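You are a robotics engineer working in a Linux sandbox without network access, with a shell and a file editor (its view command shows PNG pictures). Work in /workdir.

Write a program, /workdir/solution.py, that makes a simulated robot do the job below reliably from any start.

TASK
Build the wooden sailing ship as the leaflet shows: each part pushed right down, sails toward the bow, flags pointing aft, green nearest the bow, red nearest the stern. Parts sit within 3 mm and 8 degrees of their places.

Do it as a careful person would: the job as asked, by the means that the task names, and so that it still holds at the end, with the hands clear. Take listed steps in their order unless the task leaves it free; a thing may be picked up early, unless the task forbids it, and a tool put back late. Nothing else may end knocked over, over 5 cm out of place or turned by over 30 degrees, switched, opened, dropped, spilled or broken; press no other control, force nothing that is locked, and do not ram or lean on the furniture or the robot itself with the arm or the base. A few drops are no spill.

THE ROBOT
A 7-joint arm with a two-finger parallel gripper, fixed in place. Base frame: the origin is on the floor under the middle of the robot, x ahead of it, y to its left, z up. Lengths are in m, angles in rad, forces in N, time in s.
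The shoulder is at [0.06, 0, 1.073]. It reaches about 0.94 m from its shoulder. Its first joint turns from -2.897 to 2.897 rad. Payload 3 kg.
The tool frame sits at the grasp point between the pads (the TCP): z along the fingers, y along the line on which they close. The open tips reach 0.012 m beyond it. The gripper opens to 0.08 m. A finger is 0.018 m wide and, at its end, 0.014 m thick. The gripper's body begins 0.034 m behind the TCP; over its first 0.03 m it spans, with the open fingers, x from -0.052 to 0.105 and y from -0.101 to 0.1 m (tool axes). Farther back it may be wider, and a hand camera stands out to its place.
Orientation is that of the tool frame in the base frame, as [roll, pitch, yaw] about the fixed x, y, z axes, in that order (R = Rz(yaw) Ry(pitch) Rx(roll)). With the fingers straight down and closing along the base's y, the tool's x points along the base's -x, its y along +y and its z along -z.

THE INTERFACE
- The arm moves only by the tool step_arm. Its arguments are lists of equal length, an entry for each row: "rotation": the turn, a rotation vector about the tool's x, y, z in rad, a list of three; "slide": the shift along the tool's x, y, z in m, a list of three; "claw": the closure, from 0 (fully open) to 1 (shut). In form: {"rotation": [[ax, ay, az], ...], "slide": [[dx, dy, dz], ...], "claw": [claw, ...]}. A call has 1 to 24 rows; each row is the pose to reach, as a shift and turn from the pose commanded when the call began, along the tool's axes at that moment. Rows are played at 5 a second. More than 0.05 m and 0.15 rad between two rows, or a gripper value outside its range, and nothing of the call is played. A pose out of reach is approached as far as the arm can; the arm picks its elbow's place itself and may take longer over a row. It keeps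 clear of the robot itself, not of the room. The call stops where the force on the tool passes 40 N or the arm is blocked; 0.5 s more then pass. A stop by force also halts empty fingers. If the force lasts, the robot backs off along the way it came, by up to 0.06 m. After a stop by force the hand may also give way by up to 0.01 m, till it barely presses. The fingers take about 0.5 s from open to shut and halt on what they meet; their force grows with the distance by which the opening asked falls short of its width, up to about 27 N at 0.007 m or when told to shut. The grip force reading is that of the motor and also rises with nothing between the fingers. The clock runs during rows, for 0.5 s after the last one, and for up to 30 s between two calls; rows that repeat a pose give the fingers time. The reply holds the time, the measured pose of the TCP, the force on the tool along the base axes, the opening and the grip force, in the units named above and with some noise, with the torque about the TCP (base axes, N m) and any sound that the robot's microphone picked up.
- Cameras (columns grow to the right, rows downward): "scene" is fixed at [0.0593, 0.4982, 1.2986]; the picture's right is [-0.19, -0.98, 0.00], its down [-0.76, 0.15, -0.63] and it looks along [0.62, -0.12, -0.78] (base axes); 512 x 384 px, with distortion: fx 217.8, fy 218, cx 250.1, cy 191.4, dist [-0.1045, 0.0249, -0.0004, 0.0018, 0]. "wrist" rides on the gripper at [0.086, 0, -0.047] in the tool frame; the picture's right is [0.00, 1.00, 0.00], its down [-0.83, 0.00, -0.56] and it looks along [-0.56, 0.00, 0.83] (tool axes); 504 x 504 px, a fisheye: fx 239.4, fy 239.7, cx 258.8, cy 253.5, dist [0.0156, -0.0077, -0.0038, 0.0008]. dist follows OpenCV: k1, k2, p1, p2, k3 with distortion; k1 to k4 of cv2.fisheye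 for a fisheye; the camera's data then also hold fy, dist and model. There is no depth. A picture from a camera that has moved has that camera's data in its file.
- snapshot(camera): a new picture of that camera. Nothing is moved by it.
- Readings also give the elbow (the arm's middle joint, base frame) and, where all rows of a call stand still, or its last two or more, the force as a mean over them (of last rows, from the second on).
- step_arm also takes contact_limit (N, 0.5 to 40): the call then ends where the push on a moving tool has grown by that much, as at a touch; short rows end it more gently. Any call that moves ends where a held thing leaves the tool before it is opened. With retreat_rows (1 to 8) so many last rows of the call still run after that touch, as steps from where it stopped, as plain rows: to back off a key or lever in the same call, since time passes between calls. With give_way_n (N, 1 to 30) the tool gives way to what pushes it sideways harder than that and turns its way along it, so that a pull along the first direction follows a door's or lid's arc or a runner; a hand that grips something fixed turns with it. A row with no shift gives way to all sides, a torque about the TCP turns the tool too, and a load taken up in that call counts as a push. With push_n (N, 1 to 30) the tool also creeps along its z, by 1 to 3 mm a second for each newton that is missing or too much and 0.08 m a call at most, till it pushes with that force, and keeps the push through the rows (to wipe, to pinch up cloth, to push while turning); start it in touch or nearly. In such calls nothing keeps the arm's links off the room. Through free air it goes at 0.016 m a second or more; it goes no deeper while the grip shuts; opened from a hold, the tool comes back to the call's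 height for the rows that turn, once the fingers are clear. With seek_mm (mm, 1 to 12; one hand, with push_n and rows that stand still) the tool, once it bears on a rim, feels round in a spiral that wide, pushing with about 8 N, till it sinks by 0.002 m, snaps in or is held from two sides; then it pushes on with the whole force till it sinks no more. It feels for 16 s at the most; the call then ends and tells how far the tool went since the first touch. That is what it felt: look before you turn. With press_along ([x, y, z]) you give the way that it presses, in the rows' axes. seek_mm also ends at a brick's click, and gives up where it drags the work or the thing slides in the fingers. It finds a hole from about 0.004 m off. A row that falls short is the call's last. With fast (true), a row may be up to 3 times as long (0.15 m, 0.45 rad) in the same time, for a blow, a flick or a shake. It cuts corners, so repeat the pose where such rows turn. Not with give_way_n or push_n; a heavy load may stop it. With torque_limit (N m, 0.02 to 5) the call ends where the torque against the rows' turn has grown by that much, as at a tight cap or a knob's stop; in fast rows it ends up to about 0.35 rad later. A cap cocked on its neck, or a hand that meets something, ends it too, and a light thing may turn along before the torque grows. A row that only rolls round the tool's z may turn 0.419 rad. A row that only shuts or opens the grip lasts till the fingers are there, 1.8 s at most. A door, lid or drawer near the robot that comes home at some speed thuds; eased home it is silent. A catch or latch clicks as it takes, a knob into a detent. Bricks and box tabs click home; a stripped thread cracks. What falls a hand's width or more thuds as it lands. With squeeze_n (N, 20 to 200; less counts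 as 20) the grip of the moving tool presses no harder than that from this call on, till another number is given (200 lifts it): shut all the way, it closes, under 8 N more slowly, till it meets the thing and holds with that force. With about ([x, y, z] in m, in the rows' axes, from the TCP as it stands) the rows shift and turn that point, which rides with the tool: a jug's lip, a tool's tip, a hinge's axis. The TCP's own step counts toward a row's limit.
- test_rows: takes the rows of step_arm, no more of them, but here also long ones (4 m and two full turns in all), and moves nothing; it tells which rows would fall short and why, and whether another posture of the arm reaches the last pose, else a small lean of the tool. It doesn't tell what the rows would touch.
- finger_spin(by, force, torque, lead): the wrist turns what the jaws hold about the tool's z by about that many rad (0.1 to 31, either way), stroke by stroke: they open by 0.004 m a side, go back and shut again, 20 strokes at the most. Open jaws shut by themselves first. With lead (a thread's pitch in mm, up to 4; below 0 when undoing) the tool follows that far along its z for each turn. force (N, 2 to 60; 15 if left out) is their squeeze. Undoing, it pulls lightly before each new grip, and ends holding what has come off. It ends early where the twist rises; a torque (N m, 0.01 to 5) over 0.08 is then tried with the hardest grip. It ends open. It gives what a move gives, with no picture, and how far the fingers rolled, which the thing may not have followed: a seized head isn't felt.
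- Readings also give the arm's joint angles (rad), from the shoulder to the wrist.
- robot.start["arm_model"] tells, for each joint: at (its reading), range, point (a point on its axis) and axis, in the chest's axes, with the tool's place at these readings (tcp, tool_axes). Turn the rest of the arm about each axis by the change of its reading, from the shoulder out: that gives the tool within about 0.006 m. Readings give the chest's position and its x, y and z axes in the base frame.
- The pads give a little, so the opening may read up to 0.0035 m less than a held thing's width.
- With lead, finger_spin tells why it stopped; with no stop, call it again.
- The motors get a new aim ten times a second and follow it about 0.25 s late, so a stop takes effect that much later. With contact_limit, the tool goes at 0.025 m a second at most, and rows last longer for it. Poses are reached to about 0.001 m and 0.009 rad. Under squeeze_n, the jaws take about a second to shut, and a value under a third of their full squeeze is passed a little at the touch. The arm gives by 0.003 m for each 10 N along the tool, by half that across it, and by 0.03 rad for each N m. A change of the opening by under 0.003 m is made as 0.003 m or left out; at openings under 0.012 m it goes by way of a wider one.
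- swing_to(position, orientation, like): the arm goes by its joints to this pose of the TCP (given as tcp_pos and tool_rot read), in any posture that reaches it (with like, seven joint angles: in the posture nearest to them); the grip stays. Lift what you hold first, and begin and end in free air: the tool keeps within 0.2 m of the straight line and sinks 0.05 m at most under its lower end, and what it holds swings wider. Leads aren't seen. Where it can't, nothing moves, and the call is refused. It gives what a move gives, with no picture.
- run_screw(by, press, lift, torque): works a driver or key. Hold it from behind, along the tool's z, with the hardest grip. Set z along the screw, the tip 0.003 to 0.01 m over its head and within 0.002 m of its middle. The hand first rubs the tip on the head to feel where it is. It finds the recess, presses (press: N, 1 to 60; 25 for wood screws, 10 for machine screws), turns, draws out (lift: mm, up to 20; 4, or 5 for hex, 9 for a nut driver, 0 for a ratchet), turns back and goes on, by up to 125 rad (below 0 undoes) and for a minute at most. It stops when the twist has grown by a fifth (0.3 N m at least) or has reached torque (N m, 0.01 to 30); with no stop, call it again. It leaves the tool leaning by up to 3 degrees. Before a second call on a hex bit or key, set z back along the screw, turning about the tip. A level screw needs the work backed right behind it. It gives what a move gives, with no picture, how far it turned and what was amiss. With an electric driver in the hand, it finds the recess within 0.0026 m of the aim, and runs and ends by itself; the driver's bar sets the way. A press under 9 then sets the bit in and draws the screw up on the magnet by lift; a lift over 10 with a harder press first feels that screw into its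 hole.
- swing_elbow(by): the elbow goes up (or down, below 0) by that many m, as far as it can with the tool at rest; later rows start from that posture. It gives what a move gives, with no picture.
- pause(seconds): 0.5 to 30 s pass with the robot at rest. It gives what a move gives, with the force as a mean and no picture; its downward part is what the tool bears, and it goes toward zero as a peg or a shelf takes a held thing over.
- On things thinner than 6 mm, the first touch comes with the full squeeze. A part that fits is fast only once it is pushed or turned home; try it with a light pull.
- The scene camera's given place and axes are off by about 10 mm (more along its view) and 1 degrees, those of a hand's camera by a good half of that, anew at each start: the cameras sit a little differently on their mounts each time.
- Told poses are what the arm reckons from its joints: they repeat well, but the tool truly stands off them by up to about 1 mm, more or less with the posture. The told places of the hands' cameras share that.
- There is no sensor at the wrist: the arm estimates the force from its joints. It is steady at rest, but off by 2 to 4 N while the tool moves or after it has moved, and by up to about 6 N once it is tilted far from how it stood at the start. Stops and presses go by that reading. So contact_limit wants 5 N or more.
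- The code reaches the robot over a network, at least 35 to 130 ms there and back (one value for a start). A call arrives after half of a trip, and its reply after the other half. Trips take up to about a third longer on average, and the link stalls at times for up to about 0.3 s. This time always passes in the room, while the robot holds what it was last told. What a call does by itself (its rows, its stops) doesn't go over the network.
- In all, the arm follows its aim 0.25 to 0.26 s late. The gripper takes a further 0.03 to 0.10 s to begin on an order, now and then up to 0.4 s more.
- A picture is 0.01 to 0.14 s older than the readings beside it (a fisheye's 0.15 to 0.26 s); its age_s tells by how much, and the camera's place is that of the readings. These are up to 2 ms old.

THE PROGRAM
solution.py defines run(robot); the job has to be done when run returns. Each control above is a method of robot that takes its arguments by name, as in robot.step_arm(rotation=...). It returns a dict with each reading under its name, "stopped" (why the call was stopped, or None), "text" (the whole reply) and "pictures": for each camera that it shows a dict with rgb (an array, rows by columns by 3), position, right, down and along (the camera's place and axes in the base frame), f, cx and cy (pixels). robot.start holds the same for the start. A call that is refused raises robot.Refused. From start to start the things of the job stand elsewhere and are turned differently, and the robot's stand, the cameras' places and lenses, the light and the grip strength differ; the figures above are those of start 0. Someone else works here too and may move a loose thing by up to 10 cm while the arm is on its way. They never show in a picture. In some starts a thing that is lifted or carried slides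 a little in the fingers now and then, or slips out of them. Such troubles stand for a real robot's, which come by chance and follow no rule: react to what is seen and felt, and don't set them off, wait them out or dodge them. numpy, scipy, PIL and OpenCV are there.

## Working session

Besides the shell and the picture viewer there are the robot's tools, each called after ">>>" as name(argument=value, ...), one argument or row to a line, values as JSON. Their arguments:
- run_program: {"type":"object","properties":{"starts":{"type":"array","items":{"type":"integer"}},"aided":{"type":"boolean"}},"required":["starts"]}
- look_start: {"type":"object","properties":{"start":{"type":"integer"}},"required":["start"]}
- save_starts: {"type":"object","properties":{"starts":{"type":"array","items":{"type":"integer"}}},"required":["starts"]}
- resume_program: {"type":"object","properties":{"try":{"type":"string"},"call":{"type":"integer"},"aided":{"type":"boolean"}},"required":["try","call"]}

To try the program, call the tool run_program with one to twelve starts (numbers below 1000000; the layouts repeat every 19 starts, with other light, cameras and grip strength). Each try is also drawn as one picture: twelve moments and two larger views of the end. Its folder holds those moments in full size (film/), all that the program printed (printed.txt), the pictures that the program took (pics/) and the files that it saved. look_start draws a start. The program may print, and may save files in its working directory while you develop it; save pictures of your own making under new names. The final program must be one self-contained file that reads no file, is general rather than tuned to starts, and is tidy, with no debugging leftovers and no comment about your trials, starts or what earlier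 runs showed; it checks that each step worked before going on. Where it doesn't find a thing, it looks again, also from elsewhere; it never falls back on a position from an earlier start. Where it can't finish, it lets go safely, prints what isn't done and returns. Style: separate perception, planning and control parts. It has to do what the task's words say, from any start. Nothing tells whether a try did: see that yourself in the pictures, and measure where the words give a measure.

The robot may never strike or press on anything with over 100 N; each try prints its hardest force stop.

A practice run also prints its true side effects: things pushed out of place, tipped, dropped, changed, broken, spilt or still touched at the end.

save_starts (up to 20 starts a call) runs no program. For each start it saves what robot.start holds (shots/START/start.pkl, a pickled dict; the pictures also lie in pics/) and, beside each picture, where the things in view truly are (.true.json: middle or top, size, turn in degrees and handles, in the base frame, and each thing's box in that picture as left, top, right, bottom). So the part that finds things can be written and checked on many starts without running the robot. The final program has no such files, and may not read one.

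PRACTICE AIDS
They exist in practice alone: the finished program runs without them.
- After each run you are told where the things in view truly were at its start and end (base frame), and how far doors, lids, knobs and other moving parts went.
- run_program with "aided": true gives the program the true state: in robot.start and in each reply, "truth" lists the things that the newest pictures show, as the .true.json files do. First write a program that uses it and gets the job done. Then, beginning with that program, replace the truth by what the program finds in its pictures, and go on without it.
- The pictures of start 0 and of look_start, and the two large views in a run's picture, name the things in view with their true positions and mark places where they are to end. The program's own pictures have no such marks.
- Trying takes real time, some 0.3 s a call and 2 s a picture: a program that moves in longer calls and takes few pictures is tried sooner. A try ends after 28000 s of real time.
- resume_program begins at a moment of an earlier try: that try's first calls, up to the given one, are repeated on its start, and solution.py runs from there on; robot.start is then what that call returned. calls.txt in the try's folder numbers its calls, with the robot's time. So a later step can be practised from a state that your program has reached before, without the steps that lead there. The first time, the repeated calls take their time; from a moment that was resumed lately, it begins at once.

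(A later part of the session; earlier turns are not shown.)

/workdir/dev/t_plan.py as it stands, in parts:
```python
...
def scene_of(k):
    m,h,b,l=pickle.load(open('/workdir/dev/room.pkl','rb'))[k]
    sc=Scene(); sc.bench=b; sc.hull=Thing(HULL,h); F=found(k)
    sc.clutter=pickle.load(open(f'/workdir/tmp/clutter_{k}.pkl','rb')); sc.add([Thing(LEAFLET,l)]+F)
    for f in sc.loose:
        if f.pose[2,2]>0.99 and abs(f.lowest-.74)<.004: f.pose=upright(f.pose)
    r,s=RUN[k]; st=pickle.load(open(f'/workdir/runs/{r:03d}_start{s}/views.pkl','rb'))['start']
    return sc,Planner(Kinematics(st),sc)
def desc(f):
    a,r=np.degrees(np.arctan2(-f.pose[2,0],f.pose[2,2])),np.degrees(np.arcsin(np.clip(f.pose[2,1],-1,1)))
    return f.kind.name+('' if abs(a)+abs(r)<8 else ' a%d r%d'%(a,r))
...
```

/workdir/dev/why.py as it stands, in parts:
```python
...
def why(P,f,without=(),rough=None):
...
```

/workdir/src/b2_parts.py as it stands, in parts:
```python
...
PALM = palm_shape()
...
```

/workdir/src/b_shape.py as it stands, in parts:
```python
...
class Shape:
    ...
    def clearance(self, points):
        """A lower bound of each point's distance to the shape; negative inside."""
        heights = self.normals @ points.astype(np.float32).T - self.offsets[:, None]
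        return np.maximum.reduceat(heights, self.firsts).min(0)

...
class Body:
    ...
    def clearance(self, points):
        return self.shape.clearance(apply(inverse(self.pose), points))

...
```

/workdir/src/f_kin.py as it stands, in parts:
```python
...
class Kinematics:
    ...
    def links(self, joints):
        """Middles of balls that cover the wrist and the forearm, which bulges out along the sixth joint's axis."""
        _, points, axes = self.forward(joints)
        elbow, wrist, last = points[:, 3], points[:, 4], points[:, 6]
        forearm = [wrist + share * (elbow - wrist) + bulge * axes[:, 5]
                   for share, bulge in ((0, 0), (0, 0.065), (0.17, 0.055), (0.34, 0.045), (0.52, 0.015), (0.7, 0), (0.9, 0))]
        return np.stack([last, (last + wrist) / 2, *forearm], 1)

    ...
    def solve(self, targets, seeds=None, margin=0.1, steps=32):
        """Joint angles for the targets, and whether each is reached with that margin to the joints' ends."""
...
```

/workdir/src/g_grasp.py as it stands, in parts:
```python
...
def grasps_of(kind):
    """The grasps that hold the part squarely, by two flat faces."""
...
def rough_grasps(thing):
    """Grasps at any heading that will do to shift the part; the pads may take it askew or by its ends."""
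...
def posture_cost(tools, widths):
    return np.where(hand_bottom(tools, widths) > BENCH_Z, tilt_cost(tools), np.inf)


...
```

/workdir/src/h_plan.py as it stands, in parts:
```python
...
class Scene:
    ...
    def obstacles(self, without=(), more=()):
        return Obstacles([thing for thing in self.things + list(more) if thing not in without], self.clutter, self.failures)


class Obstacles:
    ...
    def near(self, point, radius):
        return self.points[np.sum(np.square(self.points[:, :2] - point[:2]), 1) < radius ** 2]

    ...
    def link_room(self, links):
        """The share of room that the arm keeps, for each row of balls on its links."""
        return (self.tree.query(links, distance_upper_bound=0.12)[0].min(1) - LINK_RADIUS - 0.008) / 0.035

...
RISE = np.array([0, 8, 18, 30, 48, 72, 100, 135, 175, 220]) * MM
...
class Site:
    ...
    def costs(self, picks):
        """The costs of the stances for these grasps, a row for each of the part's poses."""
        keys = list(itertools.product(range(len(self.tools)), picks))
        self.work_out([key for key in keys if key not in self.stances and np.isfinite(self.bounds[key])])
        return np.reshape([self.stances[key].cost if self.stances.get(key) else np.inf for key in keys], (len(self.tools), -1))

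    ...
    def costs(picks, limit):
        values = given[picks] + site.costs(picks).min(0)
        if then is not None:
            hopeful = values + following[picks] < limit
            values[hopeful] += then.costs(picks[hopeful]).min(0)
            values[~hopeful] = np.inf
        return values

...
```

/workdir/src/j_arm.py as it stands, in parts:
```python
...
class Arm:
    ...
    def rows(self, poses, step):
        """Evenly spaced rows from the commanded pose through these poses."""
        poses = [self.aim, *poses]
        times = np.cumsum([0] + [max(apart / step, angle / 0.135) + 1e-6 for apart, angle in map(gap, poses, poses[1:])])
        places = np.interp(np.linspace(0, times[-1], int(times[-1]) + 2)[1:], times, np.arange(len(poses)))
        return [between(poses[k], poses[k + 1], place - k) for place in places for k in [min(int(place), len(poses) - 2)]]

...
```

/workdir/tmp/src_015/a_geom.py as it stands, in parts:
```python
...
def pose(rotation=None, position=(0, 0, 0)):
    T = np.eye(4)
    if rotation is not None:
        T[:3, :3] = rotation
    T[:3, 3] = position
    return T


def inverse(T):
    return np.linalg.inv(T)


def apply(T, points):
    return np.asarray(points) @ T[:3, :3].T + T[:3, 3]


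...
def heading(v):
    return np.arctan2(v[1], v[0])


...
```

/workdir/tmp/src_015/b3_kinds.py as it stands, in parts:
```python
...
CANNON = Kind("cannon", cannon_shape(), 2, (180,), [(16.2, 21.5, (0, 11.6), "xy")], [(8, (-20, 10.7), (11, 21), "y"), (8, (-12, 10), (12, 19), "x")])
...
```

```bash
cd /workdir && cat dev/why.py; cat dev/lg.py; cat src/b3_kinds.py; cat src/f_kin.py
```

```text
import sys; sys.path.insert(0,'/workdir/dev')
import t_plan
from t_plan import *
def why(P,f,without=(),rough=None):
    sc=P.scene; site=P.pick_site(f,without,rough=rough); c=site.grasps.costs+site.bounds[0]; o=np.argsort(c); o=o[np.isfinite(c[o])]
    o=o[::max(1,len(o)//300)]; J,OK=P.kin.solve(site.tools[0,o]) if len(o) else ([],[]); R=collections.Counter(); best={}
    B=[(t.kind.name,apply(t.pose,t.shape.rough)) for t in sc.things if t is not f and t not in without]+[('clutter',sc.clutter)]
    B=[(n,p[np.linalg.norm(p-f.middle,axis=1)<0.3]) for n,p in B]; B=[(n,p) for n,p in B if len(p)]
    for k,j,ok in zip(o,J,OK):
        l=P.kin.links(j[None])[0]
        if not ok: R['ik']+=1; continue
        T=site.tools[0,k]; w=site.grasps.widths[k]; why=[]
        for n,p in B:
            q=apply(inverse(T),p).astype(np.float32)
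            if hand_room(q,w,np.outer(RISE,T[2,:3]))<=0:
                pal=min(PALM.clearance(q-r*T[2,:3]).min() for r in RISE)
                why.append(n+(':palm' if pal<0.004 else ':finger')); best[why[-1]]=max(best.get(why[-1],-1),round(float(pal)*1e3))
            if np.linalg.norm(p[::5,None]-l,axis=2).min()<LINK_RADIUS+0.005: why.append(n+':link')
        R[','.join(sorted(set(why))) or ('ok' if site.stance(k) else 'own/way')]+=1
    l=inverse(sc.hull.pose)@f.pose
    return '%s at %s yaw %d r%.2f n%d %s'%(desc(f),(l[:2,3]*1e3).round(),heading(l[:3,1])/DEG-90,np.linalg.norm(f.middle[:2]-[.06,0]),len(o),R.most_common(3))
if __name__=='__main__':
  for k in eval(sys.argv[1]):
    sc,P=scene_of(k)
    for f in sc.loose:
        if f.pose[2,2]>0.99 and abs(f.lowest-.74)<.004: f.pose=upright(f.pose)
    for f in sc.loose:
        if not P.best_pick(P.pick_site(f,sc.loose))[0]:
            t=time.time(); g=rough_grasps(f); t1=time.time()-t; st,c=P.best_pick(P.pick_site(f,sc.loose,rough=g)); c2=P.best_pick(P.pick_site(f,rough=g))[1]
            if st and c<2.5: pass
            elif st: print(k,desc(f),'c %.1f/%.1f g%.1f n%d t%.1f %.1f'%(c,c2,st.grasp.costs[0],len(g),t1,time.time()-t),'axis',st.grasp.poses[0,:3,1].round(2),'tilt %d'%(np.arccos(-st.tool[2,2])/DEG),flush=True)
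            else: print(k,'FAIL',why(P,f,sc.loose,g),flush=True)
import sys,glob,re
"usage: lg.py RUN [START [c0 c1]]: unusual events (all lines between calls c0 and c1)"
run=int(sys.argv[1]); start=sys.argv[2] if len(sys.argv)>2 else '*'
def short(l):
    l=re.sub(r'^ *\d+ c(\d+) p(\d+) +',r'\1/\2 ',l); l=l.replace('-0.0','0').replace('0.0 ','0 ').replace('0.0|','0|').replace('0.0]','0]')
    return re.sub(' +',' ',l).replace(' at the ',' ').replace(' in the ',' ').replace('small sail','ss').replace('large sail','ls')[:190]
for d in sorted(glob.glob(f'/workdir/runs/{run:03d}_start{start}')):
    L=open(d+'/log.txt').read().split('\n'); print('==',d.split('/')[-1],[short(l) for l in L if 'checkpoint' in l][-1:], open(d+'/printed.txt').read()[-90:].replace('\n',' ') if glob.glob(d+'/printed.txt') else '')
    move=None
    for l in L:
        m=re.match(r' *\d+ c(\d+) p(\d+) +(\S+) ?(.*)',l)
        if not m:
            if 'Error' in l: print(l[:200])
            continue
        c,w,r=int(m[1]),m[3],m[4]
        if w=='checkpoint': continue
        if len(sys.argv)>3:
            if int(sys.argv[3])<=c<=int(sys.argv[4]): print(short(l))
            continue
        if w=='MOVE': move=l; continue
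        f=[float(x) for x in re.findall(r'(?<![\d.])0\.\d\d(?!\d)',r)[:1]]
        odd=w in('TROUBLE','STOP','SLID','SHORT','SAYS','search','audit') or (w=='found' and (c>70 or 'lacking []' not in r)) or (w=='hull' and 'again' in r)
        odd|=w in('seen','held','laid','base','sits','pinch') and bool(f) and f[0]<{'sits':.3,'base':.3}.get(w,.45)
        if w=='press':
            s=float(r.split()[2]); odd=s>2.2 or s<-3
        if odd:
            if move: print(short(move)); move=None
            print('  ',short(l))


class Kind:
    """A kind of thing, of which the kit has count.

    alike: turns about its z, in degrees, after which it looks much the same.
    pinches: boxes whose faces the pads can hold, each with the axes along which they may close.
    ends: further such boxes, which do only to shift the part.
    slots: for what stays on the bench, the kinds that it holds and their places in mm.
    """

    def __init__(self, name, shape, count, alike=(), pinches=(), ends=(), slots=None):
        self.name, self.shape, self.count, self.alike = name, shape, count, alike
        self.pinches, self.ends, self.slots = pinches, ends, slots
        self.centre = np.average(shape.skin_points, 0, np.where(shape.skin_materials == CLOTH, 0.09, 1))
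        firm = np.concatenate([np.minimum(s.corners, (CLOTH_X, 1, 1)) if s.material == CLOTH else s.corners
                               for s in shape.solids if not s.mark])
        self.firm = firm[ConvexHull(firm).vertices]
        self.rests = self.resting_poses() if slots is None else [(np.eye(4), 1.0)]

    def resting_poses(self):
        """The poses in which it stays on a level top at z = 0, each with the tilt that would topple it."""
        rests = []
        for *outward, offset in ConvexHull(self.firm).equations:
            if all(T[2, :3] @ outward > -0.998 for T, _ in rests):
                T = pose(aligning(outward, -EZ), -offset * EZ)
                corners, (x, y, height) = apply(T, self.firm), apply(T, self.centre)
                support = ConvexHull(corners[corners[:, 2] < 0.7 * MM, :2], qhull_options="QJ")
                margin = -(support.equations @ (x, y, 1)).max()
                if margin > 0:
                    rests.append((shifted(T, (-x, -y, 0)), np.arctan2(margin, height)))
        return rests


def yard_ends(head, yard):
    return [((8, 14), sorted((side * head, side * yard)), (4, 10), "xz") for side in (-1, 1)]


QUARTERS, ROUND = (90, 180, 270), (-30, 30)
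HUB = [((-16.9, 7.9), 17.8, (0, 12), "y")]
CABIN = Kind("cabin", cabin_shape(), 1, QUARTERS, [(59.6, 57.5, (19, 30), "xy"), (56, 53.6, (0, 30), "z")])
BOAT = Kind("lifeboat", boat_shape(), 1, (), [(18, 22.6, (8, 17), "y")], [(58.6, 9, (8, 17), "x")])
HELM = Kind("helm", helm_shape(), 1, (90,), [(15.7, 15.7, (0, 13.9), "xy")], [(7, 24, (19, 31), "y"), (3, 18, (20, 35), "x")])
CANNON = Kind("cannon", cannon_shape(), 2, (180,), [(16.2, 21.5, (0, 11.6), "xy")], [(8, (-20, 10.7), (11, 21), "y"), (8, (-12, 10), (12, 19), "x")])
SHORT_MAST = Kind("short mast", mast_shape(112), 2, ROUND, [(8, 8, (86, 110), "xy")])
LONG_MAST = Kind("long mast", mast_shape(132), 1, ROUND, [(8, 8, (106, 130), "xy")])
LARGE_SAIL = Kind("large sail", sail_shape(63.8, 55, 61.8, 38.2), 3, (), HUB, yard_ends(55, 63.8))
TOPMAST = Kind("topmast", topmast_shape(), 3, ROUND, [(8, 8, (62, 85), "xy")])
SMALL_SAIL = Kind("small sail", sail_shape(47.8, 40.3, 45.4, 29.3), 3, (), HUB, yard_ends(40.3, 47.8))
FLAGS = [Kind(f"{name} flag", flag_shape(colour), 1, QUARTERS, [(14.7, 14.7, (0, 15.7), "xy")], [((-9, 2), 3.4, (21, 35), "y")])
         for name, colour in (("green", GREEN), ("yellow", YELLOW), ("red", RED))]
PARTS = [CABIN, BOAT, HELM, CANNON, SHORT_MAST, LONG_MAST, LARGE_SAIL, TOPMAST, SMALL_SAIL, *FLAGS]
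SAILS = [LARGE_SAIL, SMALL_SAIL]
HULL = Kind("hull", hull_shape(), 1, slots=[])
LEAFLET = Kind("leaflet", leaflet_shape(), 1, slots=[])
RACKS = [Kind("mast rack", mast_rack_shape(), 1, slots=[(k, (x, 0, 7)) for k in (SHORT_MAST, LONG_MAST) for x in (-50, 0, 50)]),
         *(Kind(f"rack of the {k.name}s", sail_rack_shape(seat), 1, (180,), slots=[(k, (x, 0, seat)) for x in (-55, 0, 55)])
           for k, seat in ((LARGE_SAIL, 58.9), (SMALL_SAIL, 48.9)))]
SIBLINGS = {a: b for pair in ((SHORT_MAST, LONG_MAST), SAILS, RACKS[1:]) for a, b in itertools.permutations(pair)}


class Thing(Body):
    """A thing of the kit, where it is believed to be."""

    def __init__(self, kind, at):
        super().__init__(kind.shape, at)
        self.kind, self.merit = kind, 0.0


class Seat:
    """A part's place on the hull or on the part in another seat (mm), and the turns (degrees) in which it may sit there.

    depth is the way that it slides from the first touch until it is right down.
    """

    def __init__(self, kind, where, place, turns, depth, base=None):
        self.kind, self.name, self.depth, self.base = kind, f"{kind.name} {where}".strip(), depth * MM, base
        self.place = np.multiply(place, MM) + (base.place if base else 0)
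        self.poses = [pose(turn(EZ * angle * DEG), self.place) for angle in turns]


def leaflet_steps():
    """The seats in the order of the leaflet's steps; within a step the order is free."""
    any_turn, stations = (0, *QUARTERS), ("at the bow", "in the middle", "at the stern")
    cabin = Seat(CABIN, "", (-154, 0, DECK), (0,), 8)
    masts = [Seat(kind, where, (x, 0, DECK - 15), any_turn, 15)
             for kind, where, x in zip((SHORT_MAST, LONG_MAST, SHORT_MAST), stations, MAST_X)]
    collars = [mast.kind.shape.size[2] / MM - 26 for mast in masts]
    topmasts = [Seat(TOPMAST, where, (0, 0, z + 12), any_turn, 14, mast) for where, z, mast in zip(stations, collars, masts)]
    return [[cabin],
            [Seat(BOAT, "", (-48, 0, DECK), (0, 180), 8), Seat(HELM, "", (12, 0, 30), (0, 180), 8, cabin)],
            [Seat(CANNON, "to starboard", (52, -24, DECK), (0,), 8), Seat(CANNON, "to port", (52, 24, DECK), (180,), 8)],
            masts,
            [Seat(LARGE_SAIL, where, (0, 0, z), (0,), 26, mast) for where, z, mast in zip(stations, collars, masts)],
            topmasts,
            [Seat(SMALL_SAIL, where, (0, 0, 62), (0,), 25, topmast) for where, topmast in zip(stations, topmasts)],
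            [Seat(flag, "", (0, 0, 74), (0,), 13, topmast) for flag, topmast in zip(FLAGS, topmasts)]]


STEPS = leaflet_steps()


# =============================================================================
# Planning: the arm's postures
# =============================================================================

class Kinematics:
    """Forward and inverse kinematics of the arm, for many poses at once."""

    def __init__(self, start):
        model = start["arm_model"]
        chest = pose(np.array(start["chest axes"]).T, start["chest position"])
        self.zero = np.array(model["at"])
        self.low, self.high = np.array(model["range"]).T
        self.low[3] = max(self.low[3], 0.55)  # the elbow is straight a little below this
        self.points = apply(chest, model["point"])
        self.axes = unit(np.array(model["axis"]) @ chest[:3, :3].T)
        axes = Rotation.from_matrix(np.array(model["tool_axes"]).T).as_matrix()
        self.tool = chest @ pose(axes, model["tcp"])
        self.shoulder = self.points[0]

    def forward(self, joints):
        """Tool poses, and the points and axes of the joints, for rows of joint angles."""
        count = len(joints)
        R, t = np.tile(np.eye(3), (count, 1, 1)), np.zeros((count, 3))
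        points, axes = np.empty((count, 7, 3)), np.empty((count, 7, 3))
        for j in range(7):
            points[:, j], axes[:, j] = R @ self.points[j] + t, R @ self.axes[j]
            K = np.cross(np.eye(3), self.axes[j])
            angle = (joints[:, j] - self.zero[j])[:, None, None]
            R = R @ (np.eye(3) + np.sin(angle) * K + (1 - np.cos(angle)) * (K @ K))
            t = points[:, j] - R @ self.points[j]
        tools = np.tile(np.eye(4), (count, 1, 1))
        tools[:, :3, :3], tools[:, :3, 3] = R @ self.tool[:3, :3], R @ self.tool[:3, 3] + t
        return tools, points, axes

    def links(self, joints):
        """Middles of balls that cover the wrist and the forearm, which bulges out along the sixth joint's axis."""
        _, points, axes = self.forward(joints)
        elbow, wrist, last = points[:, 3], points[:, 4], points[:, 6]
        forearm = [wrist + share * (elbow - wrist) + bulge * axes[:, 5]
                   for share, bulge in ((0, 0), (0, 0.065), (0.17, 0.055), (0.34, 0.045), (0.52, 0.015), (0.7, 0), (0.9, 0))]
        return np.stack([last, (last + wrist) / 2, *forearm], 1)

    def strain(self, joints):
        """A cost for postures near the ends of the joints' ranges or with the arm stretched."""
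        spare = np.minimum(joints - self.low, self.high - joints)
        return np.sum(np.clip(1 - spare / 0.35, 0, 1) ** 2, 1) * 2

    def elbow_sag(self, joints):
        """How much lower the elbow is than in the natural posture for the same pose of the tool."""
        natural = self.solve(self.forward(joints[None])[0], joints)[0][0]
        elbows = self.forward(np.array([natural, joints]))[1][:, 3, 2]
        return elbows[0] - elbows[1]

    def natural(self, targets):
        """A rough elbow-up posture for each target."""
        wrist = targets[:, :3, 3] - 0.2 * targets[:, :3, 2] - self.shoulder
        azimuth = np.arctan2(wrist[:, 1], wrist[:, 0])
        joints = np.tile([0.0, 0.3, 0.0, 1.8, 0.0, 1.2, 0.0], (len(targets), 1))
        R = targets[:, :3, :3]
        yaw = np.arctan2(-R[:, 1, 0] - R[:, 0, 1], R[:, 1, 1] - R[:, 0, 0])
        middle = (self.low[6] + self.high[6]) / 2
        joints[:, 0] = azimuth
        joints[:, 6] = (azimuth - yaw - middle + np.pi) % (2 * np.pi) - np.pi + middle
        return joints

    def solve(self, targets, seeds=None, margin=0.1, steps=32):
        """Joint angles for the targets, and whether each is reached with that margin to the joints' ends."""
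        targets = np.asarray(targets)
        rest = self.natural(targets)
        low, high = self.low + margin, self.high - margin
        q = np.clip(rest if seeds is None else np.broadcast_to(seeds, rest.shape), low, high)
        for step in range(steps + 1):
            tools, points, axes = self.forward(q)
            spin = turn_vector(targets[:, :3, :3] @ tools[:, :3, :3].transpose(0, 2, 1))
            error = np.concatenate([targets[:, :3, 3] - tools[:, :3, 3], 0.3 * spin], 1)
            if step == steps:
                break
            J = np.concatenate([np.cross(axes, tools[:, None, :3, 3] - points), 0.3 * axes], 2).transpose(0, 2, 1)
            wish = np.zeros_like(q)
            if step < steps - 10:
                wish[:, 2] = -0.2 * q[:, 2]
                wish += np.maximum(low + 0.3 - q, 0) * 0.4 - np.maximum(q - high + 0.3, 0) * 0.4
            free = np.ones_like(q)
            for _ in range(2):
                Jf = J * free[:, None]
                rhs = error - (Jf @ wish[..., None])[..., 0]
                gain = np.linalg.solve(Jf @ Jf.transpose(0, 2, 1) + 3e-4 * np.eye(6), rhs[..., None])
                move = (Jf.transpose(0, 2, 1) @ gain)[..., 0] + wish * free
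                free = free * ~(((q <= low) & (move < 0)) | ((q >= high) & (move > 0)))
            move *= np.minimum(1, 0.4 / (np.abs(move).max(1, keepdims=True) + 1e-9))
            q = np.clip(q + move, low, high)
        return q, np.linalg.norm(error, axis=1) < 1.5 * MM
```

```bash
cd /workdir && cat src/b2_parts.py; cat dev/data.py; cat dev/rl.py
```

```text
# =============================================================================
# The kit and the hand (mm). A part's origin is the foot of its socket or tenon, its x points to the bow.
# =============================================================================

BENCH, PINE, TEAK, CLOTH, DARK, YELLOW, RED, GREEN, GREY = range(9)
BENCH_Z = 0.74
DECK = 70
CLOTH_X = 14.5 * MM  # where a sail's cloth bears when it lies on it
MAST_X = (100, 0, -95)
RAIL = [(-191.3, 35.1), (-150, 41.4), (-95, 46.3), (-20, 48.7), (50, 47.6), (100, 42.6), (140, 33.5), (170, 20), (202, 1.5)]


def stud(x, y, foot, top, material=TEAK):
    """The kit's square peg with its bevelled end."""
    return peg(x, y, (8, 8, 5.7), (foot, top - 2, top), material)


def hole(x, width, z):
    return peg(x, 0, (width, width), (z - 0.05, z + 0.05), DARK, mark=True)


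def hull_shape():
    deck = np.array(mirrored(RAIL, DECK)) * (0.995, 0.98, 1)
    plank = deck - 0.5 * EZ
    solids = [Solid([deck * (0.85, 0.4, 0.3), deck * (0.97, 0.93, 0.65), plank], DARK, outlined=False),
              Solid([plank, deck], PINE, outlined=False),
              box((-126, 136), 86, (0, 12), DARK, outlined=False),
              box((-110, 120), 30, (12, 25), DARK, outlined=False),
              rod((165, 0, 71.5), (245.5, 0, 97.7), 4, TEAK, 2.6)]
    solids += [stud(x, y, DECK, DECK + 8) for x, y in ((-170, 0), (-138, 0), (-58, 0), (-38, 0), (52, 24), (52, -24))]
    solids += [hole(x, 8.2, DECK) for x in MAST_X]
    rail = mirrored(RAIL, DECK + 1.4)
    return Shape(solids, 3 * MM, [rail + rail[:1]])


def cabin_shape():
    return Shape([box(56, 53.6, (0, 26.6), GREY), box(59.6, 57.5, (26.6, 30), TEAK), stud(12, 0, 30, 38)], 2 * MM)


def boat_shape():
    rim = np.array(mirrored([(-29.3, 0), (-20.7, 8.5), (-9, 11.3), (9, 11.3), (20.7, 8.5), (29.3, 0)], 17))
    well = rim * (0.84, 0.72, 1)
    thwarts = [box((x - 2.1, x + 2.1), 15.4, (17, 17.4), PINE, mark=True) for x in (-11, 0, 11)]
    return Shape([Solid([rim * (0.8, 0.58, 0), rim - 1.5 * EZ, rim * (0.98, 0.95, 1)], TEAK),
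                  Solid([well - 0.05 * EZ, well + 0.05 * EZ], GREY, mark=True, outlined=False), *thwarts])


def helm_shape():
    spokes = 9.5 * np.exp(1j * np.arange(9) * np.pi / 4)
    wheel = [rod((0, a.real, 25.4 + a.imag), (0, b.real, 25.4 + b.imag), 1.2, YELLOW, sides=4, outlined=False)
             for a, b in [*itertools.pairwise(spokes), *zip(1.26 * spokes[:4], 1.26 * spokes[4:8])]]
    rim = [(0, 10.5 * np.sin(a), 25.4 + 10.5 * np.cos(a)) for a in np.linspace(-2.4, 2.4, 13)]
    return Shape([box(15.7, 15.7, (0, 13.9), DARK), *wheel], MM, [rim])


def cannon_shape():
    return Shape([box(16.2, 21.5, (0, 11.6), DARK), rod((0, 10.4, 15.7), (0, -20, 17.8), 4.1, YELLOW, 3.5)], MM)


def mast_shape(length):
    collar = length - 26
    return Shape([peg(0, 0, (5.7, 8, 8), (0, 2, 14.5), TEAK), rod((0, 0, 14.5), (0, 0, 17), 7.6, DARK),
                  rod((0, 0, 17), (0, 0, collar - 4), 5.9, TEAK), rod((0, 0, collar - 4), (0, 0, collar), 7.6, DARK),
                  stud(0, 0, collar, length)])


def topmast_shape():
    return Shape([rod((0, 0, 0), (0, 0, 17.9), 13.6, DARK, sides=16), rod((0, 0, 17.9), (0, 0, 58), 5.4, TEAK),
                  rod((0, 0, 58), (0, 0, 62), 7.4, DARK), stud(0, 0, 62, 87)])


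def sail_shape(yard, head, foot, drop):
    def cloth(down, across):
        belly = (1 - across ** 2) * (20 * down - 16.8 * down ** 2)
        return 12.1 + 11.5 * down - 5.9 * down ** 2 + belly, across * (head + down * (foot - head)), 6 - down * (6 + drop)

    solids = [box((-16.9, 7.9), 17.8, (0, 12), TEAK), hole(0, 8.8, 12), hole(0, 8.8, 0),
              rod((11, -yard, 7), (11, yard, 7), 2.95, TEAK)]
    for (top, low), (left, right) in itertools.product(((0, 0.45), (0.45, 0.98)), ((-0.98, -0.4), (-0.4, 0.4), (0.4, 0.98))):
        patch = np.array([cloth(top, left), cloth(top, right), cloth(low, right), cloth(low, left)])
        solids.append(Solid([patch - 0.4 * EX, patch + 0.4 * EX], CLOTH, outlined=False))
    side = (0.08, 0.3, 0.55, 0.8)
    hem = [cloth(d, -1) for d in side] + [cloth(1, a) for a in np.linspace(-1, 1, 7)] + [cloth(d, 1) for d in side[::-1]]
    flat = [(13.5, y, z) for y in np.linspace(-foot, foot, 31) for z in np.linspace(-drop, 0, 11)]
    return Shape(solids, 2 * MM, [hem], flat)


def flag_shape(colour):
    pennant = Solid([[(-1, y, 19), (-1, y, 35.6), (-27.2, y, 27.5)] for y in (-0.4, 0.4)], colour)
    return Shape([box(14.7, 14.7, (0, 15.7), colour), rod((0, 0, 15.7), (0, 0, 35.8), 1.6, GREY, sides=8), pennant], MM)


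def sail_rack_shape(seat):
    posts = [box((x - 6.8, x + 6.8), 13.6, (11, seat), PINE) for x in (-55, 0, 55)]
    pins = [peg(x, 0, (7.2, 7.2, 5.2), (seat, seat + 8, seat + 10), PINE) for x in (-55, 0, 55)]
    return Shape([box((-80, 88), 59.5, (0, 11), PINE), *posts, *pins], 3 * MM)


def mast_rack_shape():
    return Shape([box(149.8, 49.7, (0, 21.5), PINE)], 3 * MM)


def leaflet_shape():
    """The leaflet with its stand; its origin is the middle of its foot, and it leans back along y."""
    return Shape([Solid([rectangle(-225, 225, -4, 180, 0), rectangle(-225, 225, 156, 180, 298)], GREY)], 10 * MM)


def finger_shape():
    """The finger on the tool's +y side; the face of its pad is at y = 0."""
    return Shape([box(17.8, (0, 13.6), (-8, 9.6), DARK),
                  Solid([rectangle(-9, 9, 7, 14, -6.5), rectangle(-10.5, 10.5, 15, 25.5, -23)], GREY),
                  box(21, (10, 25.5), (-36, -23), GREY)])


def palm_shape():
    """The gripper's body, its camera and the wrist's last link."""
    return Shape([Solid([rectangle(-21, 21, -102, 102, -34), rectangle(-32, 32, -104, 104, -108)], GREY),
                  box((-53, -25), 36, (-82, -42), DARK), box((72, 106), 40, (-84, -36), DARK),
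                  Solid([rectangle(74, 80, -8, 8, -62), rectangle(25, 80, -8, 8, -100)], DARK),
                  rod((0, 0, -108), (0, 0, -165), 46, GREY), box(66, (-95, 98), (-152, -108), GREY)], 10 * MM)


FINGER = finger_shape()
PALM = palm_shape()
PALM_FRONT = Shape(PALM.solids[:1], 20 * MM)


def fingers_at(tool, opening):
    return [Body(FINGER, tool @ pose(turn(EZ * side)) @ pose(None, EY * opening / 2)) for side in (0, np.pi)]


from common import *
import os
RUN={3:(8,3),9:(8,9)}
for s in (19,20,21,23,24,25,26,27,29): RUN[s%19]=(11,s)
for s in range(30,38): RUN[s%19]=(12,s)
HULLS=HULL.shape
def hull_truth(V):
    h=[t for t in truths(V) if t['name']=='ship hull'][0]
    return upright_at(*h['centre'][:2],h['yaw'])@pose(None,(-0.024,0,0))
def layout(k):
    V=loadv(*RUN[k]); f='/workdir/dev/sets.pkl'
    D=pickle.load(open(f,'rb')) if os.path.exists(f) else {}
    if k not in D:
        View.mount_error=np.eye(4); h=Body(HULLS,hull_truth(V)); s=calibrate(h,tagged(V,'calib'))
        D[k]=(View.mount_error,h.pose,s); pickle.dump(D,open(f,'wb'))
    View.mount_error=D[k][0]
    return V,Body(HULLS,D[k][1]),D[k][2]
def mosaic(V,h,w=1.15,d=0.62,res=0.0015,z=0.755):
    c=h.pose[:3,3]; ang=np.round(heading(c)/DEG/45)*45*DEG; n=level(ang); t=np.cross(n,EZ)
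    a,b=np.meshgrid(np.arange(-w/2,w/2,res),np.arange(0.22,0.22-d,-res))
    P=(c*[1,1,0]+z*EZ+a[...,None]*t+b[...,None]*n).reshape(-1,3)
    best=np.full(len(P),9.); out=np.zeros((len(P),3),np.uint8)
    for v in V:
        dist=np.linalg.norm((P-v.camera[:3,3])[:,:2],axis=1); i=np.flatnonzero((dist<best)&(dist<0.4)); i=i[v.shows(P[i])]
        out[i]=sample(v.rgb,v.project(P[i])); best[i]=dist[i]
    return out.reshape(*a.shape,3)
SH={'ship cabin':cabin_shape(),'lifeboat':boat_shape(),'ship helm':helm_shape(),'model cannon':cannon_shape(),'short mast':mast_shape(112),'long mast':mast_shape(132),
 'topmast':topmast_shape(),'large sail':sail_shape(63.8,55,61.8,38.2),'small sail':sail_shape(47.8,40.3,45.4,29.3),'red flag':flag_shape(RED),'green flag':flag_shape(GREEN),'yellow flag':flag_shape(YELLOW)}
def true_bodies(V):
    out=[]
    for t in truths(V):
        if t['name'] in SH:
            sh=SH[t['name']]; tilt={43:-43,51:-51,90:90,180:180,0:0}.get(t['tilt'])
            if tilt is None: continue
            R=turn(EZ*t['yaw']*DEG)@turn(EY*tilt*DEG)
            b=Body(sh,pose(R,np.array(t['centre'])-R@sh.middle)); b.name=t['name']; b.tilt=t['tilt']
            if all(np.linalg.norm(b.middle-o.middle)>0.005 for o in out): out.append(b)
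    return out
def nearest(V,p,n):
    V=[v for v in V if v.shows(p[None])[0]]
    return sorted(V,key=lambda v:np.linalg.norm(v.camera[:3,3]-p))[:n]
def bench_corner(h):
    c=h.pose[:3,3]; ang=np.round(heading(c)/DEG/45)*45*DEG
    return pose(turn(EZ*(ang-np.pi/2)),c*[1,1,0]+0.74*EZ)@pose(None,(-0.65,-0.4,0))
EDGE={}
def edge_of(k):
    r,s=RUN[k]; w=open(f'/workdir/runs/{r:03d}_start{s}/printed.txt').read().split()
    if 'edge' in w: i=w.index('edge'); return float(w[i+1])*DEG,float(w[i+2])
def corner_of(k,h):
    ang,off=edge_of(k); R=turn(EZ*(ang-np.pi/2)); s0=(h.pose[:3,3]@R)[0]
    return pose(R,R@(s0-0.62,off-0.02,0.74))
def label(T,t):
    m=t.middle; x=min(T,key=lambda x:np.linalg.norm(m-x['centre'])); d=np.linalg.norm(m-x['centre'])
    return (x['name']+':%.0f'%(d*1e3)) if d<0.02 else '%.2f,%.2f'%tuple(m[:2])
def room(k):
    V=loadv(*RUN[k]); m,h,b,l=pickle.load(open('/workdir/dev/room.pkl','rb'))[k]; View.mount_error=m
    return V,Thing(HULL,h),b,Thing(LEAFLET,l)
KN={x.name:x for x in RACKS+PARTS}
def volume_of(k,V,h,b,L,fresh=False):
    f=f'/workdir/tmp/vol_{k}.npz'; x=apply(inverse(b),h.pose[:3,3])[0]; c=b@pose(None,(x-0.62,-0.066,0)); S=tagged(V,'survey')+tagged(V,'calib')
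    if os.path.exists(f) and not fresh:
        vol=Volume.__new__(Volume); d=np.load(f); vol.evidence=d['e']; vol.frame=d['f']; vol.unframe=np.linalg.inv(vol.frame); vol.counts=np.array(vol.evidence.shape[1:])
    else:
        vol=Volume(b,(x-0.66,-0.066,0),(x+0.66,0.59,0.15),S,[h]); vol.erase(h); vol.erase(L); np.savez_compressed(f,e=vol.evidence,f=vol.frame)
    return vol
def found(k): return [Thing(KN[n],p) for n,p,m in pickle.load(open(f'/workdir/tmp/found_{k}.pkl','rb'))]
from common import *
import os
def rdir(run,start=None): return glob.glob(f'/workdir/runs/{run:03d}_start{"*" if start is None else start}')[0]
class Run:
    def __init__(s,run,start=None):
        s.dir=rdir(run,start); s.d=pickle.load(open(s.dir+'/state.pkl','rb'))
        s.files=sorted(glob.glob(f'{s.dir}/pics/*_wrist.png'),key=lambda f:int(f.split('/')[-1].split('_')[0]))
        s.files=s.files[len(s.files)-max(len(s.files)-1,0):]
        s.states=s.d['states']; View.mount_error=s.states[0]['mount_error']
    def v(s,p):
        "p as in the log (1-based: the picture just taken)"
        m=s.d['pics'][p-1]; v=View(vw.load(s.files[p-1]),m['tool'],m['opening']); v.truth=m['truth']; v.meta=m; return v
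    def state(s,call): return [x for x in s.states if x['call']<=call][-1]
    def scene(s,call):
        st=s.state(call); sc=Scene(); kinds={k.name:k for k in RACKS+PARTS+[LEAFLET]}
        sc.bench,sc.hull,sc.failures=st['bench'],Thing(HULL,st['hull']),st['failures']
        sc.add([Thing(kinds[n],p) for n,p in st['things']]); sc.clutter=st['clutter']
        sc.seated.update({seat:Thing(seat.kind,st['seated'][seat.name]) for seats in STEPS for seat in seats if seat.name in st['seated']})
        return sc
SEATS={s.name:s for seats in STEPS for s in seats}
```

```bash
cd /workdir && sleep 100; tail -n 3 tmp/o1 tmp/o2; sed -i 's/site=P.pick_site(f,without,rough=rough)/site=P.pick_site(f,without,grasps=rough)/' dev/why.py && cat > dev/t.py <<'E'
from why import *
sc,P=scene_of(10)
for f in sc.loose:
    if f.kind is CANNON:
        print(desc(f), f.middle, [ (desc(o),round(float(np.linalg.norm(o.middle-f.middle))*1e3)) for o in sc.things if o is not f and np.linalg.norm(o.middle-f.middle)<0.15])
        print(why(P,f)); print(why(P,f,sc.loose)); print(why(P,f,sc.loose,rough_grasps(f)))
E
cd dev; OMP_NUM_THREADS=1 python t.py
```

```text
==> tmp/o1 <==
10 t134 23 regrasp cannon w24-> 6.3 t29; FAIL cannon to port['cannon']; large sail a-37 r0 direct 5.1; regrasp large sail a-57 r5 w18-> a-49 r0 8.3 t8; regrasp small sail a-43 r0 w18-> a-42 r0 6.8 t5; regrasp red flag w15-> 4.5 t3
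12 t69 28 aside large sail w18-> a-49 r0 9.6 t7; regrasp cannon w31-> 4.8 t7; regrasp cannon w24-> 7.0 t9; regrasp large sail a179 r0 w27-> a-179 r-2 12.9 t5; nudge large sail a-179 r-2 8.7; aside small sail a-42 r0 w21-> a-42 r0 13.6 t5; regrasp small sail a-43 r0 w18-> a-42 r0 5.8 t6; regrasp red flag w15-> 4.6 t4
14 t153 24 pre cannon w26-> 7.9 t38; pre helm w19-> 7.5 t49; regrasp large sail a-51 r0 w30-> a-49 r0 10.5 t7; small sail a-27 r0 direct 5.6; regrasp red flag w30-> 6.4 t10

==> tmp/o2 <==
11 t98 26 regrasp lifeboat w63-> 4.8 t6; aside topmast w8-> 10.7 t15; regrasp cannon w18-> 9.3 t14; regrasp large sail a-38 r0 w18-> a-49 r0 8.7 t7; small sail a-43 r0 direct 3.9; regrasp small sail a-43 r0 w30-> a-42 r0 8.2 t6; regrasp red flag w15-> 6.2 t12
13 t50 23 pre topmast w8-> 3.8 t21; regrasp small sail a-40 r-1 w26-> a-42 r0 8.3 t7; regrasp small sail a-43 r0 w19-> a-42 r0 9.3 t5
15 t127 29 regrasp helm w25-> 5.1 t7; pre topmast w8-> 11.1 t33; pre red flag w12-> 7.8 t27; regrasp cannon w39-> 5.4 t5; nudge large sail a-179 r0 6.5; regrasp large sail a-49 r0 w18-> a-49 r0 7.0 t4; nudge small sail a-179 r0 5.7; regrasp small sail a-42 r0 w29-> a-42 r0 8.6 t6; regrasp green flag w15-> 5.6 t3
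cannon [0.54748328 0.60029918 0.75066524] [('hull', 127), ('short mast', 134)]
cannon at [-14. 109.] yaw -132 r0.77 n52 [('hull:link,hull:palm', 20), ('ik', 15), ('hull:palm', 12)]
cannon at [-14. 109.] yaw -132 r0.77 n52 [('hull:link,hull:palm', 20), ('ik', 15), ('hull:palm', 12)]
cannon at [-14. 109.] yaw -132 r0.77 n323 [('ik', 112), ('hull:link,hull:palm', 85), ('hull:palm,leaflet:palm', 61)]
cannon [0.74390078 0.45095912 0.75066524] [('topmast', 86)]
cannon at [230. 149.] yaw -46 r0.82 n52 [('ik', 34), ('leaflet:palm', 18)]
cannon at [230. 149.] yaw -46 r0.82 n52 [('ik', 34), ('leaflet:palm', 18)]
cannon at [230. 149.] yaw -46 r0.82 n323 [('ik', 223), ('leaflet:palm', 49), ('ok', 24)]
```

```bash
cd /workdir/dev && cat > t.py <<'E'
from why import *
sc,P=scene_of(10)
f=[f for f in sc.loose if f.kind is CANNON][0]
print(np.degrees(heading(sc.hull.pose[:3,0])), sc.hull.pose[:3,3], np.degrees(heading(f.pose[:3,0])))
for g in (grasps_of(CANNON),rough_grasps(f)):
    T=f.pose@g.poses; ok=np.isfinite(posture_cost(T,g.widths)); idx=np.flatnonzero(ok)
    J,R=P.kin.solve(T[idx],margin=0.03); J2,R2=P.kin.solve(T[idx]); J3,R3=P.kin.solve(T[idx]+0.06*np.outer((0,0,1,0),(0,0,0,1)),J2,steps=8)
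    ob=sc.obstacles([f]); pts=ob.near(f.middle,0.3); rows=[]
    for k,j,r,r2,r3 in zip(idx,J,R,R2,R3):
        if not r: continue
        q=apply(inverse(T[k]),pts); up=T[k][2,:3]
        pal=min(PALM.clearance(q-x*up).min() for x in RISE[:5]); lr=ob.link_room(P.kin.links(j[None]))[0]
        rows.append((min(pal*1e3,lr*35+8),pal*1e3,lr*35+8,r2,r3,np.degrees(np.arccos(-T[k][2,2])),np.degrees(heading(T[k][:3,2])),np.degrees(heading(T[k][:3,1])),g.widths[k]*1e3,g.costs[k],T[k][2,3]*1e3-740,j[3]))
    rows.sort(reverse=True); print(len(idx),len(rows))
    for r in rows[:10]: print(np.round(np.array(r,float),1).tolist())
E
OMP_NUM_THREADS=1 python t.py; cat ../tmp/o1 ../tmp/o2 | grep -E '^(16|17|18) '
```

```text
-45.03242032500345 [0.48048991 0.50856752 0.7401097 ] -177.95350063691546
52 42
[-14.0, -14.0, 21.6, 1.0, 1.0, 9.0, -88.0, -178.0, 16.2, 1.4, 17.8, 0.6]
[-14.0, -14.0, 20.9, 0.0, 1.0, 9.0, -88.0, 2.0, 16.2, 1.4, 17.8, 0.6]
[-14.2, -14.2, 20.8, 1.0, 1.0, 9.0, -88.0, -178.0, 16.2, 0.8, 16.6, 0.6]
[-14.2, -14.2, 20.1, 0.0, 1.0, 9.0, -88.0, 2.0, 16.2, 0.8, 16.6, 0.6]
[-14.4, -14.4, 20.0, 1.0, 1.0, 9.0, -88.0, -178.0, 16.2, 0.5, 15.4, 0.6]
[-14.4, -14.4, 19.3, 0.0, 1.0, 9.0, -88.0, 2.0, 16.2, 0.5, 15.4, 0.6]
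[-14.7, -14.7, 19.3, 1.0, 1.0, 9.0, -88.0, -178.0, 16.2, 0.4, 14.1, 0.6]
[-14.7, -14.7, 18.6, 0.0, 1.0, 9.0, -88.0, 2.0, 16.2, 0.4, 14.1, 0.6]
[-15.4, -15.4, 17.5, 1.0, 1.0, 9.0, -88.0, -178.0, 16.2, 0.3, 13.2, 0.7]
[-15.4, -15.4, 17.2, 0.0, 1.0, 9.0, -88.0, 2.0, 16.2, 0.3, 13.2, 0.6]
3545 2385
[1.6, 1.6, 26.5, 1.0, 1.0, 19.8, 158.3, 106.6, 41.1, 3.3, 24.2, 0.6]
[1.4, 1.4, 13.5, 1.0, 1.0, 13.0, 160.0, -20.0, 26.8, 2.6, 21.6, 1.0]
[1.0, 1.0, 25.7, 1.0, 1.0, 19.8, 158.3, 106.6, 41.1, 2.7, 23.1, 0.6]
[0.2, 0.2, 16.5, 1.0, 1.0, nan, 0.0, -20.0, 24.9, 2.1, 25.5, 1.0]
[-0.0, -0.0, 15.7, 1.0, 1.0, nan, 0.0, -20.0, 24.9, 1.5, 24.2, 1.0]
[-0.1, -0.1, 11.5, 1.0, 1.0, 13.0, 120.0, -60.0, 42.3, 3.6, 24.5, 1.1]
[-0.2, -0.2, 16.4, 1.0, 1.0, 13.0, 160.0, -20.0, 26.8, 2.1, 21.6, 0.9]
[-0.2, -0.2, 17.9, 1.0, 1.0, nan, 0.0, -70.0, 39.2, 2.8, 24.8, 1.0]
[-0.2, -0.2, 17.1, 1.0, 1.0, nan, 0.0, -70.0, 39.2, 1.9, 23.5, 1.0]
[-0.2, -0.2, 16.3, 1.0, 1.0, nan, 0.0, -70.0, 39.2, 1.7, 22.2, 1.0]
16 t84 22 regrasp small sail a-90 r0 w20-> a-42 r0 11.2 t4; regrasp red flag w30-> 5.7 t11
18 t118 25 regrasp cannon w35-> 5.0 t3; regrasp large sail a-37 r0 w19-> a-49 r0 10.9 t6; regrasp topmast w21-> 6.6 t46; regrasp small sail a-42 r0 w29-> a-42 r0 7.7 t5; regrasp red flag w28-> 7.5 t19
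17 t123 26 aside large sail w18-> a-49 r0 6.1 t3; cannon direct 5.3; regrasp cannon w27-> 5.6 t6; pre topmast w8-> 4.2 t46; regrasp large sail a-51 r0 w22-> a-49 r0 10.6 t7; large sail a-49 r0 direct 6.6; regrasp small sail a-178 r0 w19-> a-179 r0 8.9 t17; nudge small sail a-179 r0 5.3; green flag direct 4.2/workdir/dev/t.py:13: RuntimeWarning: invalid value encountered in arccos
  rows.append((min(pal*1e3,lr*35+8),pal*1e3,lr*35+8,r2,r3,np.degrees(np.arccos(-T[k][2,2])),np.degrees(heading(T[k][:3,2])),np.degrees(heading(T[k][:3,1])),g.widths[k]*1e3,g.costs[k],T[k][2,3]*1e3-740,j[3]))
```

>>> look_start(
  start=10,
)

```text
time_s: 0.0
tcp_pos: [0.3878, 0.1344, 1.1036]
tool_rot: [3.142, 0.0, -3.141]
force: [0.0, 0.0, 0.0]
moment: [0.0, 0.0, 0.0]
gripper_width: 0.08
gripper_force: 0.1
joint angles: [0.382, -0.634, 0.007, 2.585, 0.003, 1.19, 0.386]
elbow: [-0.052, -0.044, 1.3761]
chest position: [-0.0001, -0.0001, 1.073]
chest axes: [[1.0, 0.0, 0.0], [0.0, 1.0, 0.0], [0.0, 0.0, 1.0]]
pictures: runs/016_start10/pics/000_scene.png, runs/016_start10/pics/000_wrist.png
```

View /workdir/runs/016_start10/pics/000_scene.png

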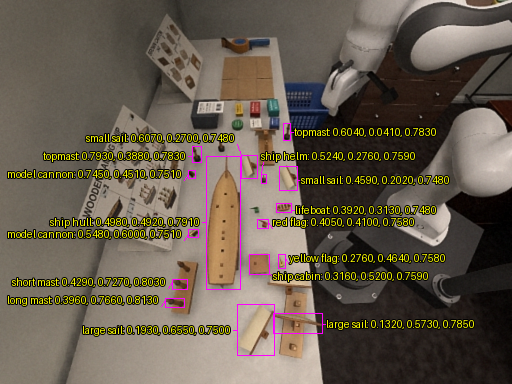

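```bash
cd /workdir; diff <(grep -A8 "def palm_shape" tmp/src_015/b2_parts.py) <(grep -A8 "def palm_shape" src/b2_parts.py)
```

```text
4c4
<                   box((-53, -25), 36, (-82, -45), DARK), box((74, 108), 36, (-84, -44), DARK),
---
>                   box((-53, -25), 36, (-82, -42), DARK), box((72, 106), 40, (-84, -36), DARK),
```

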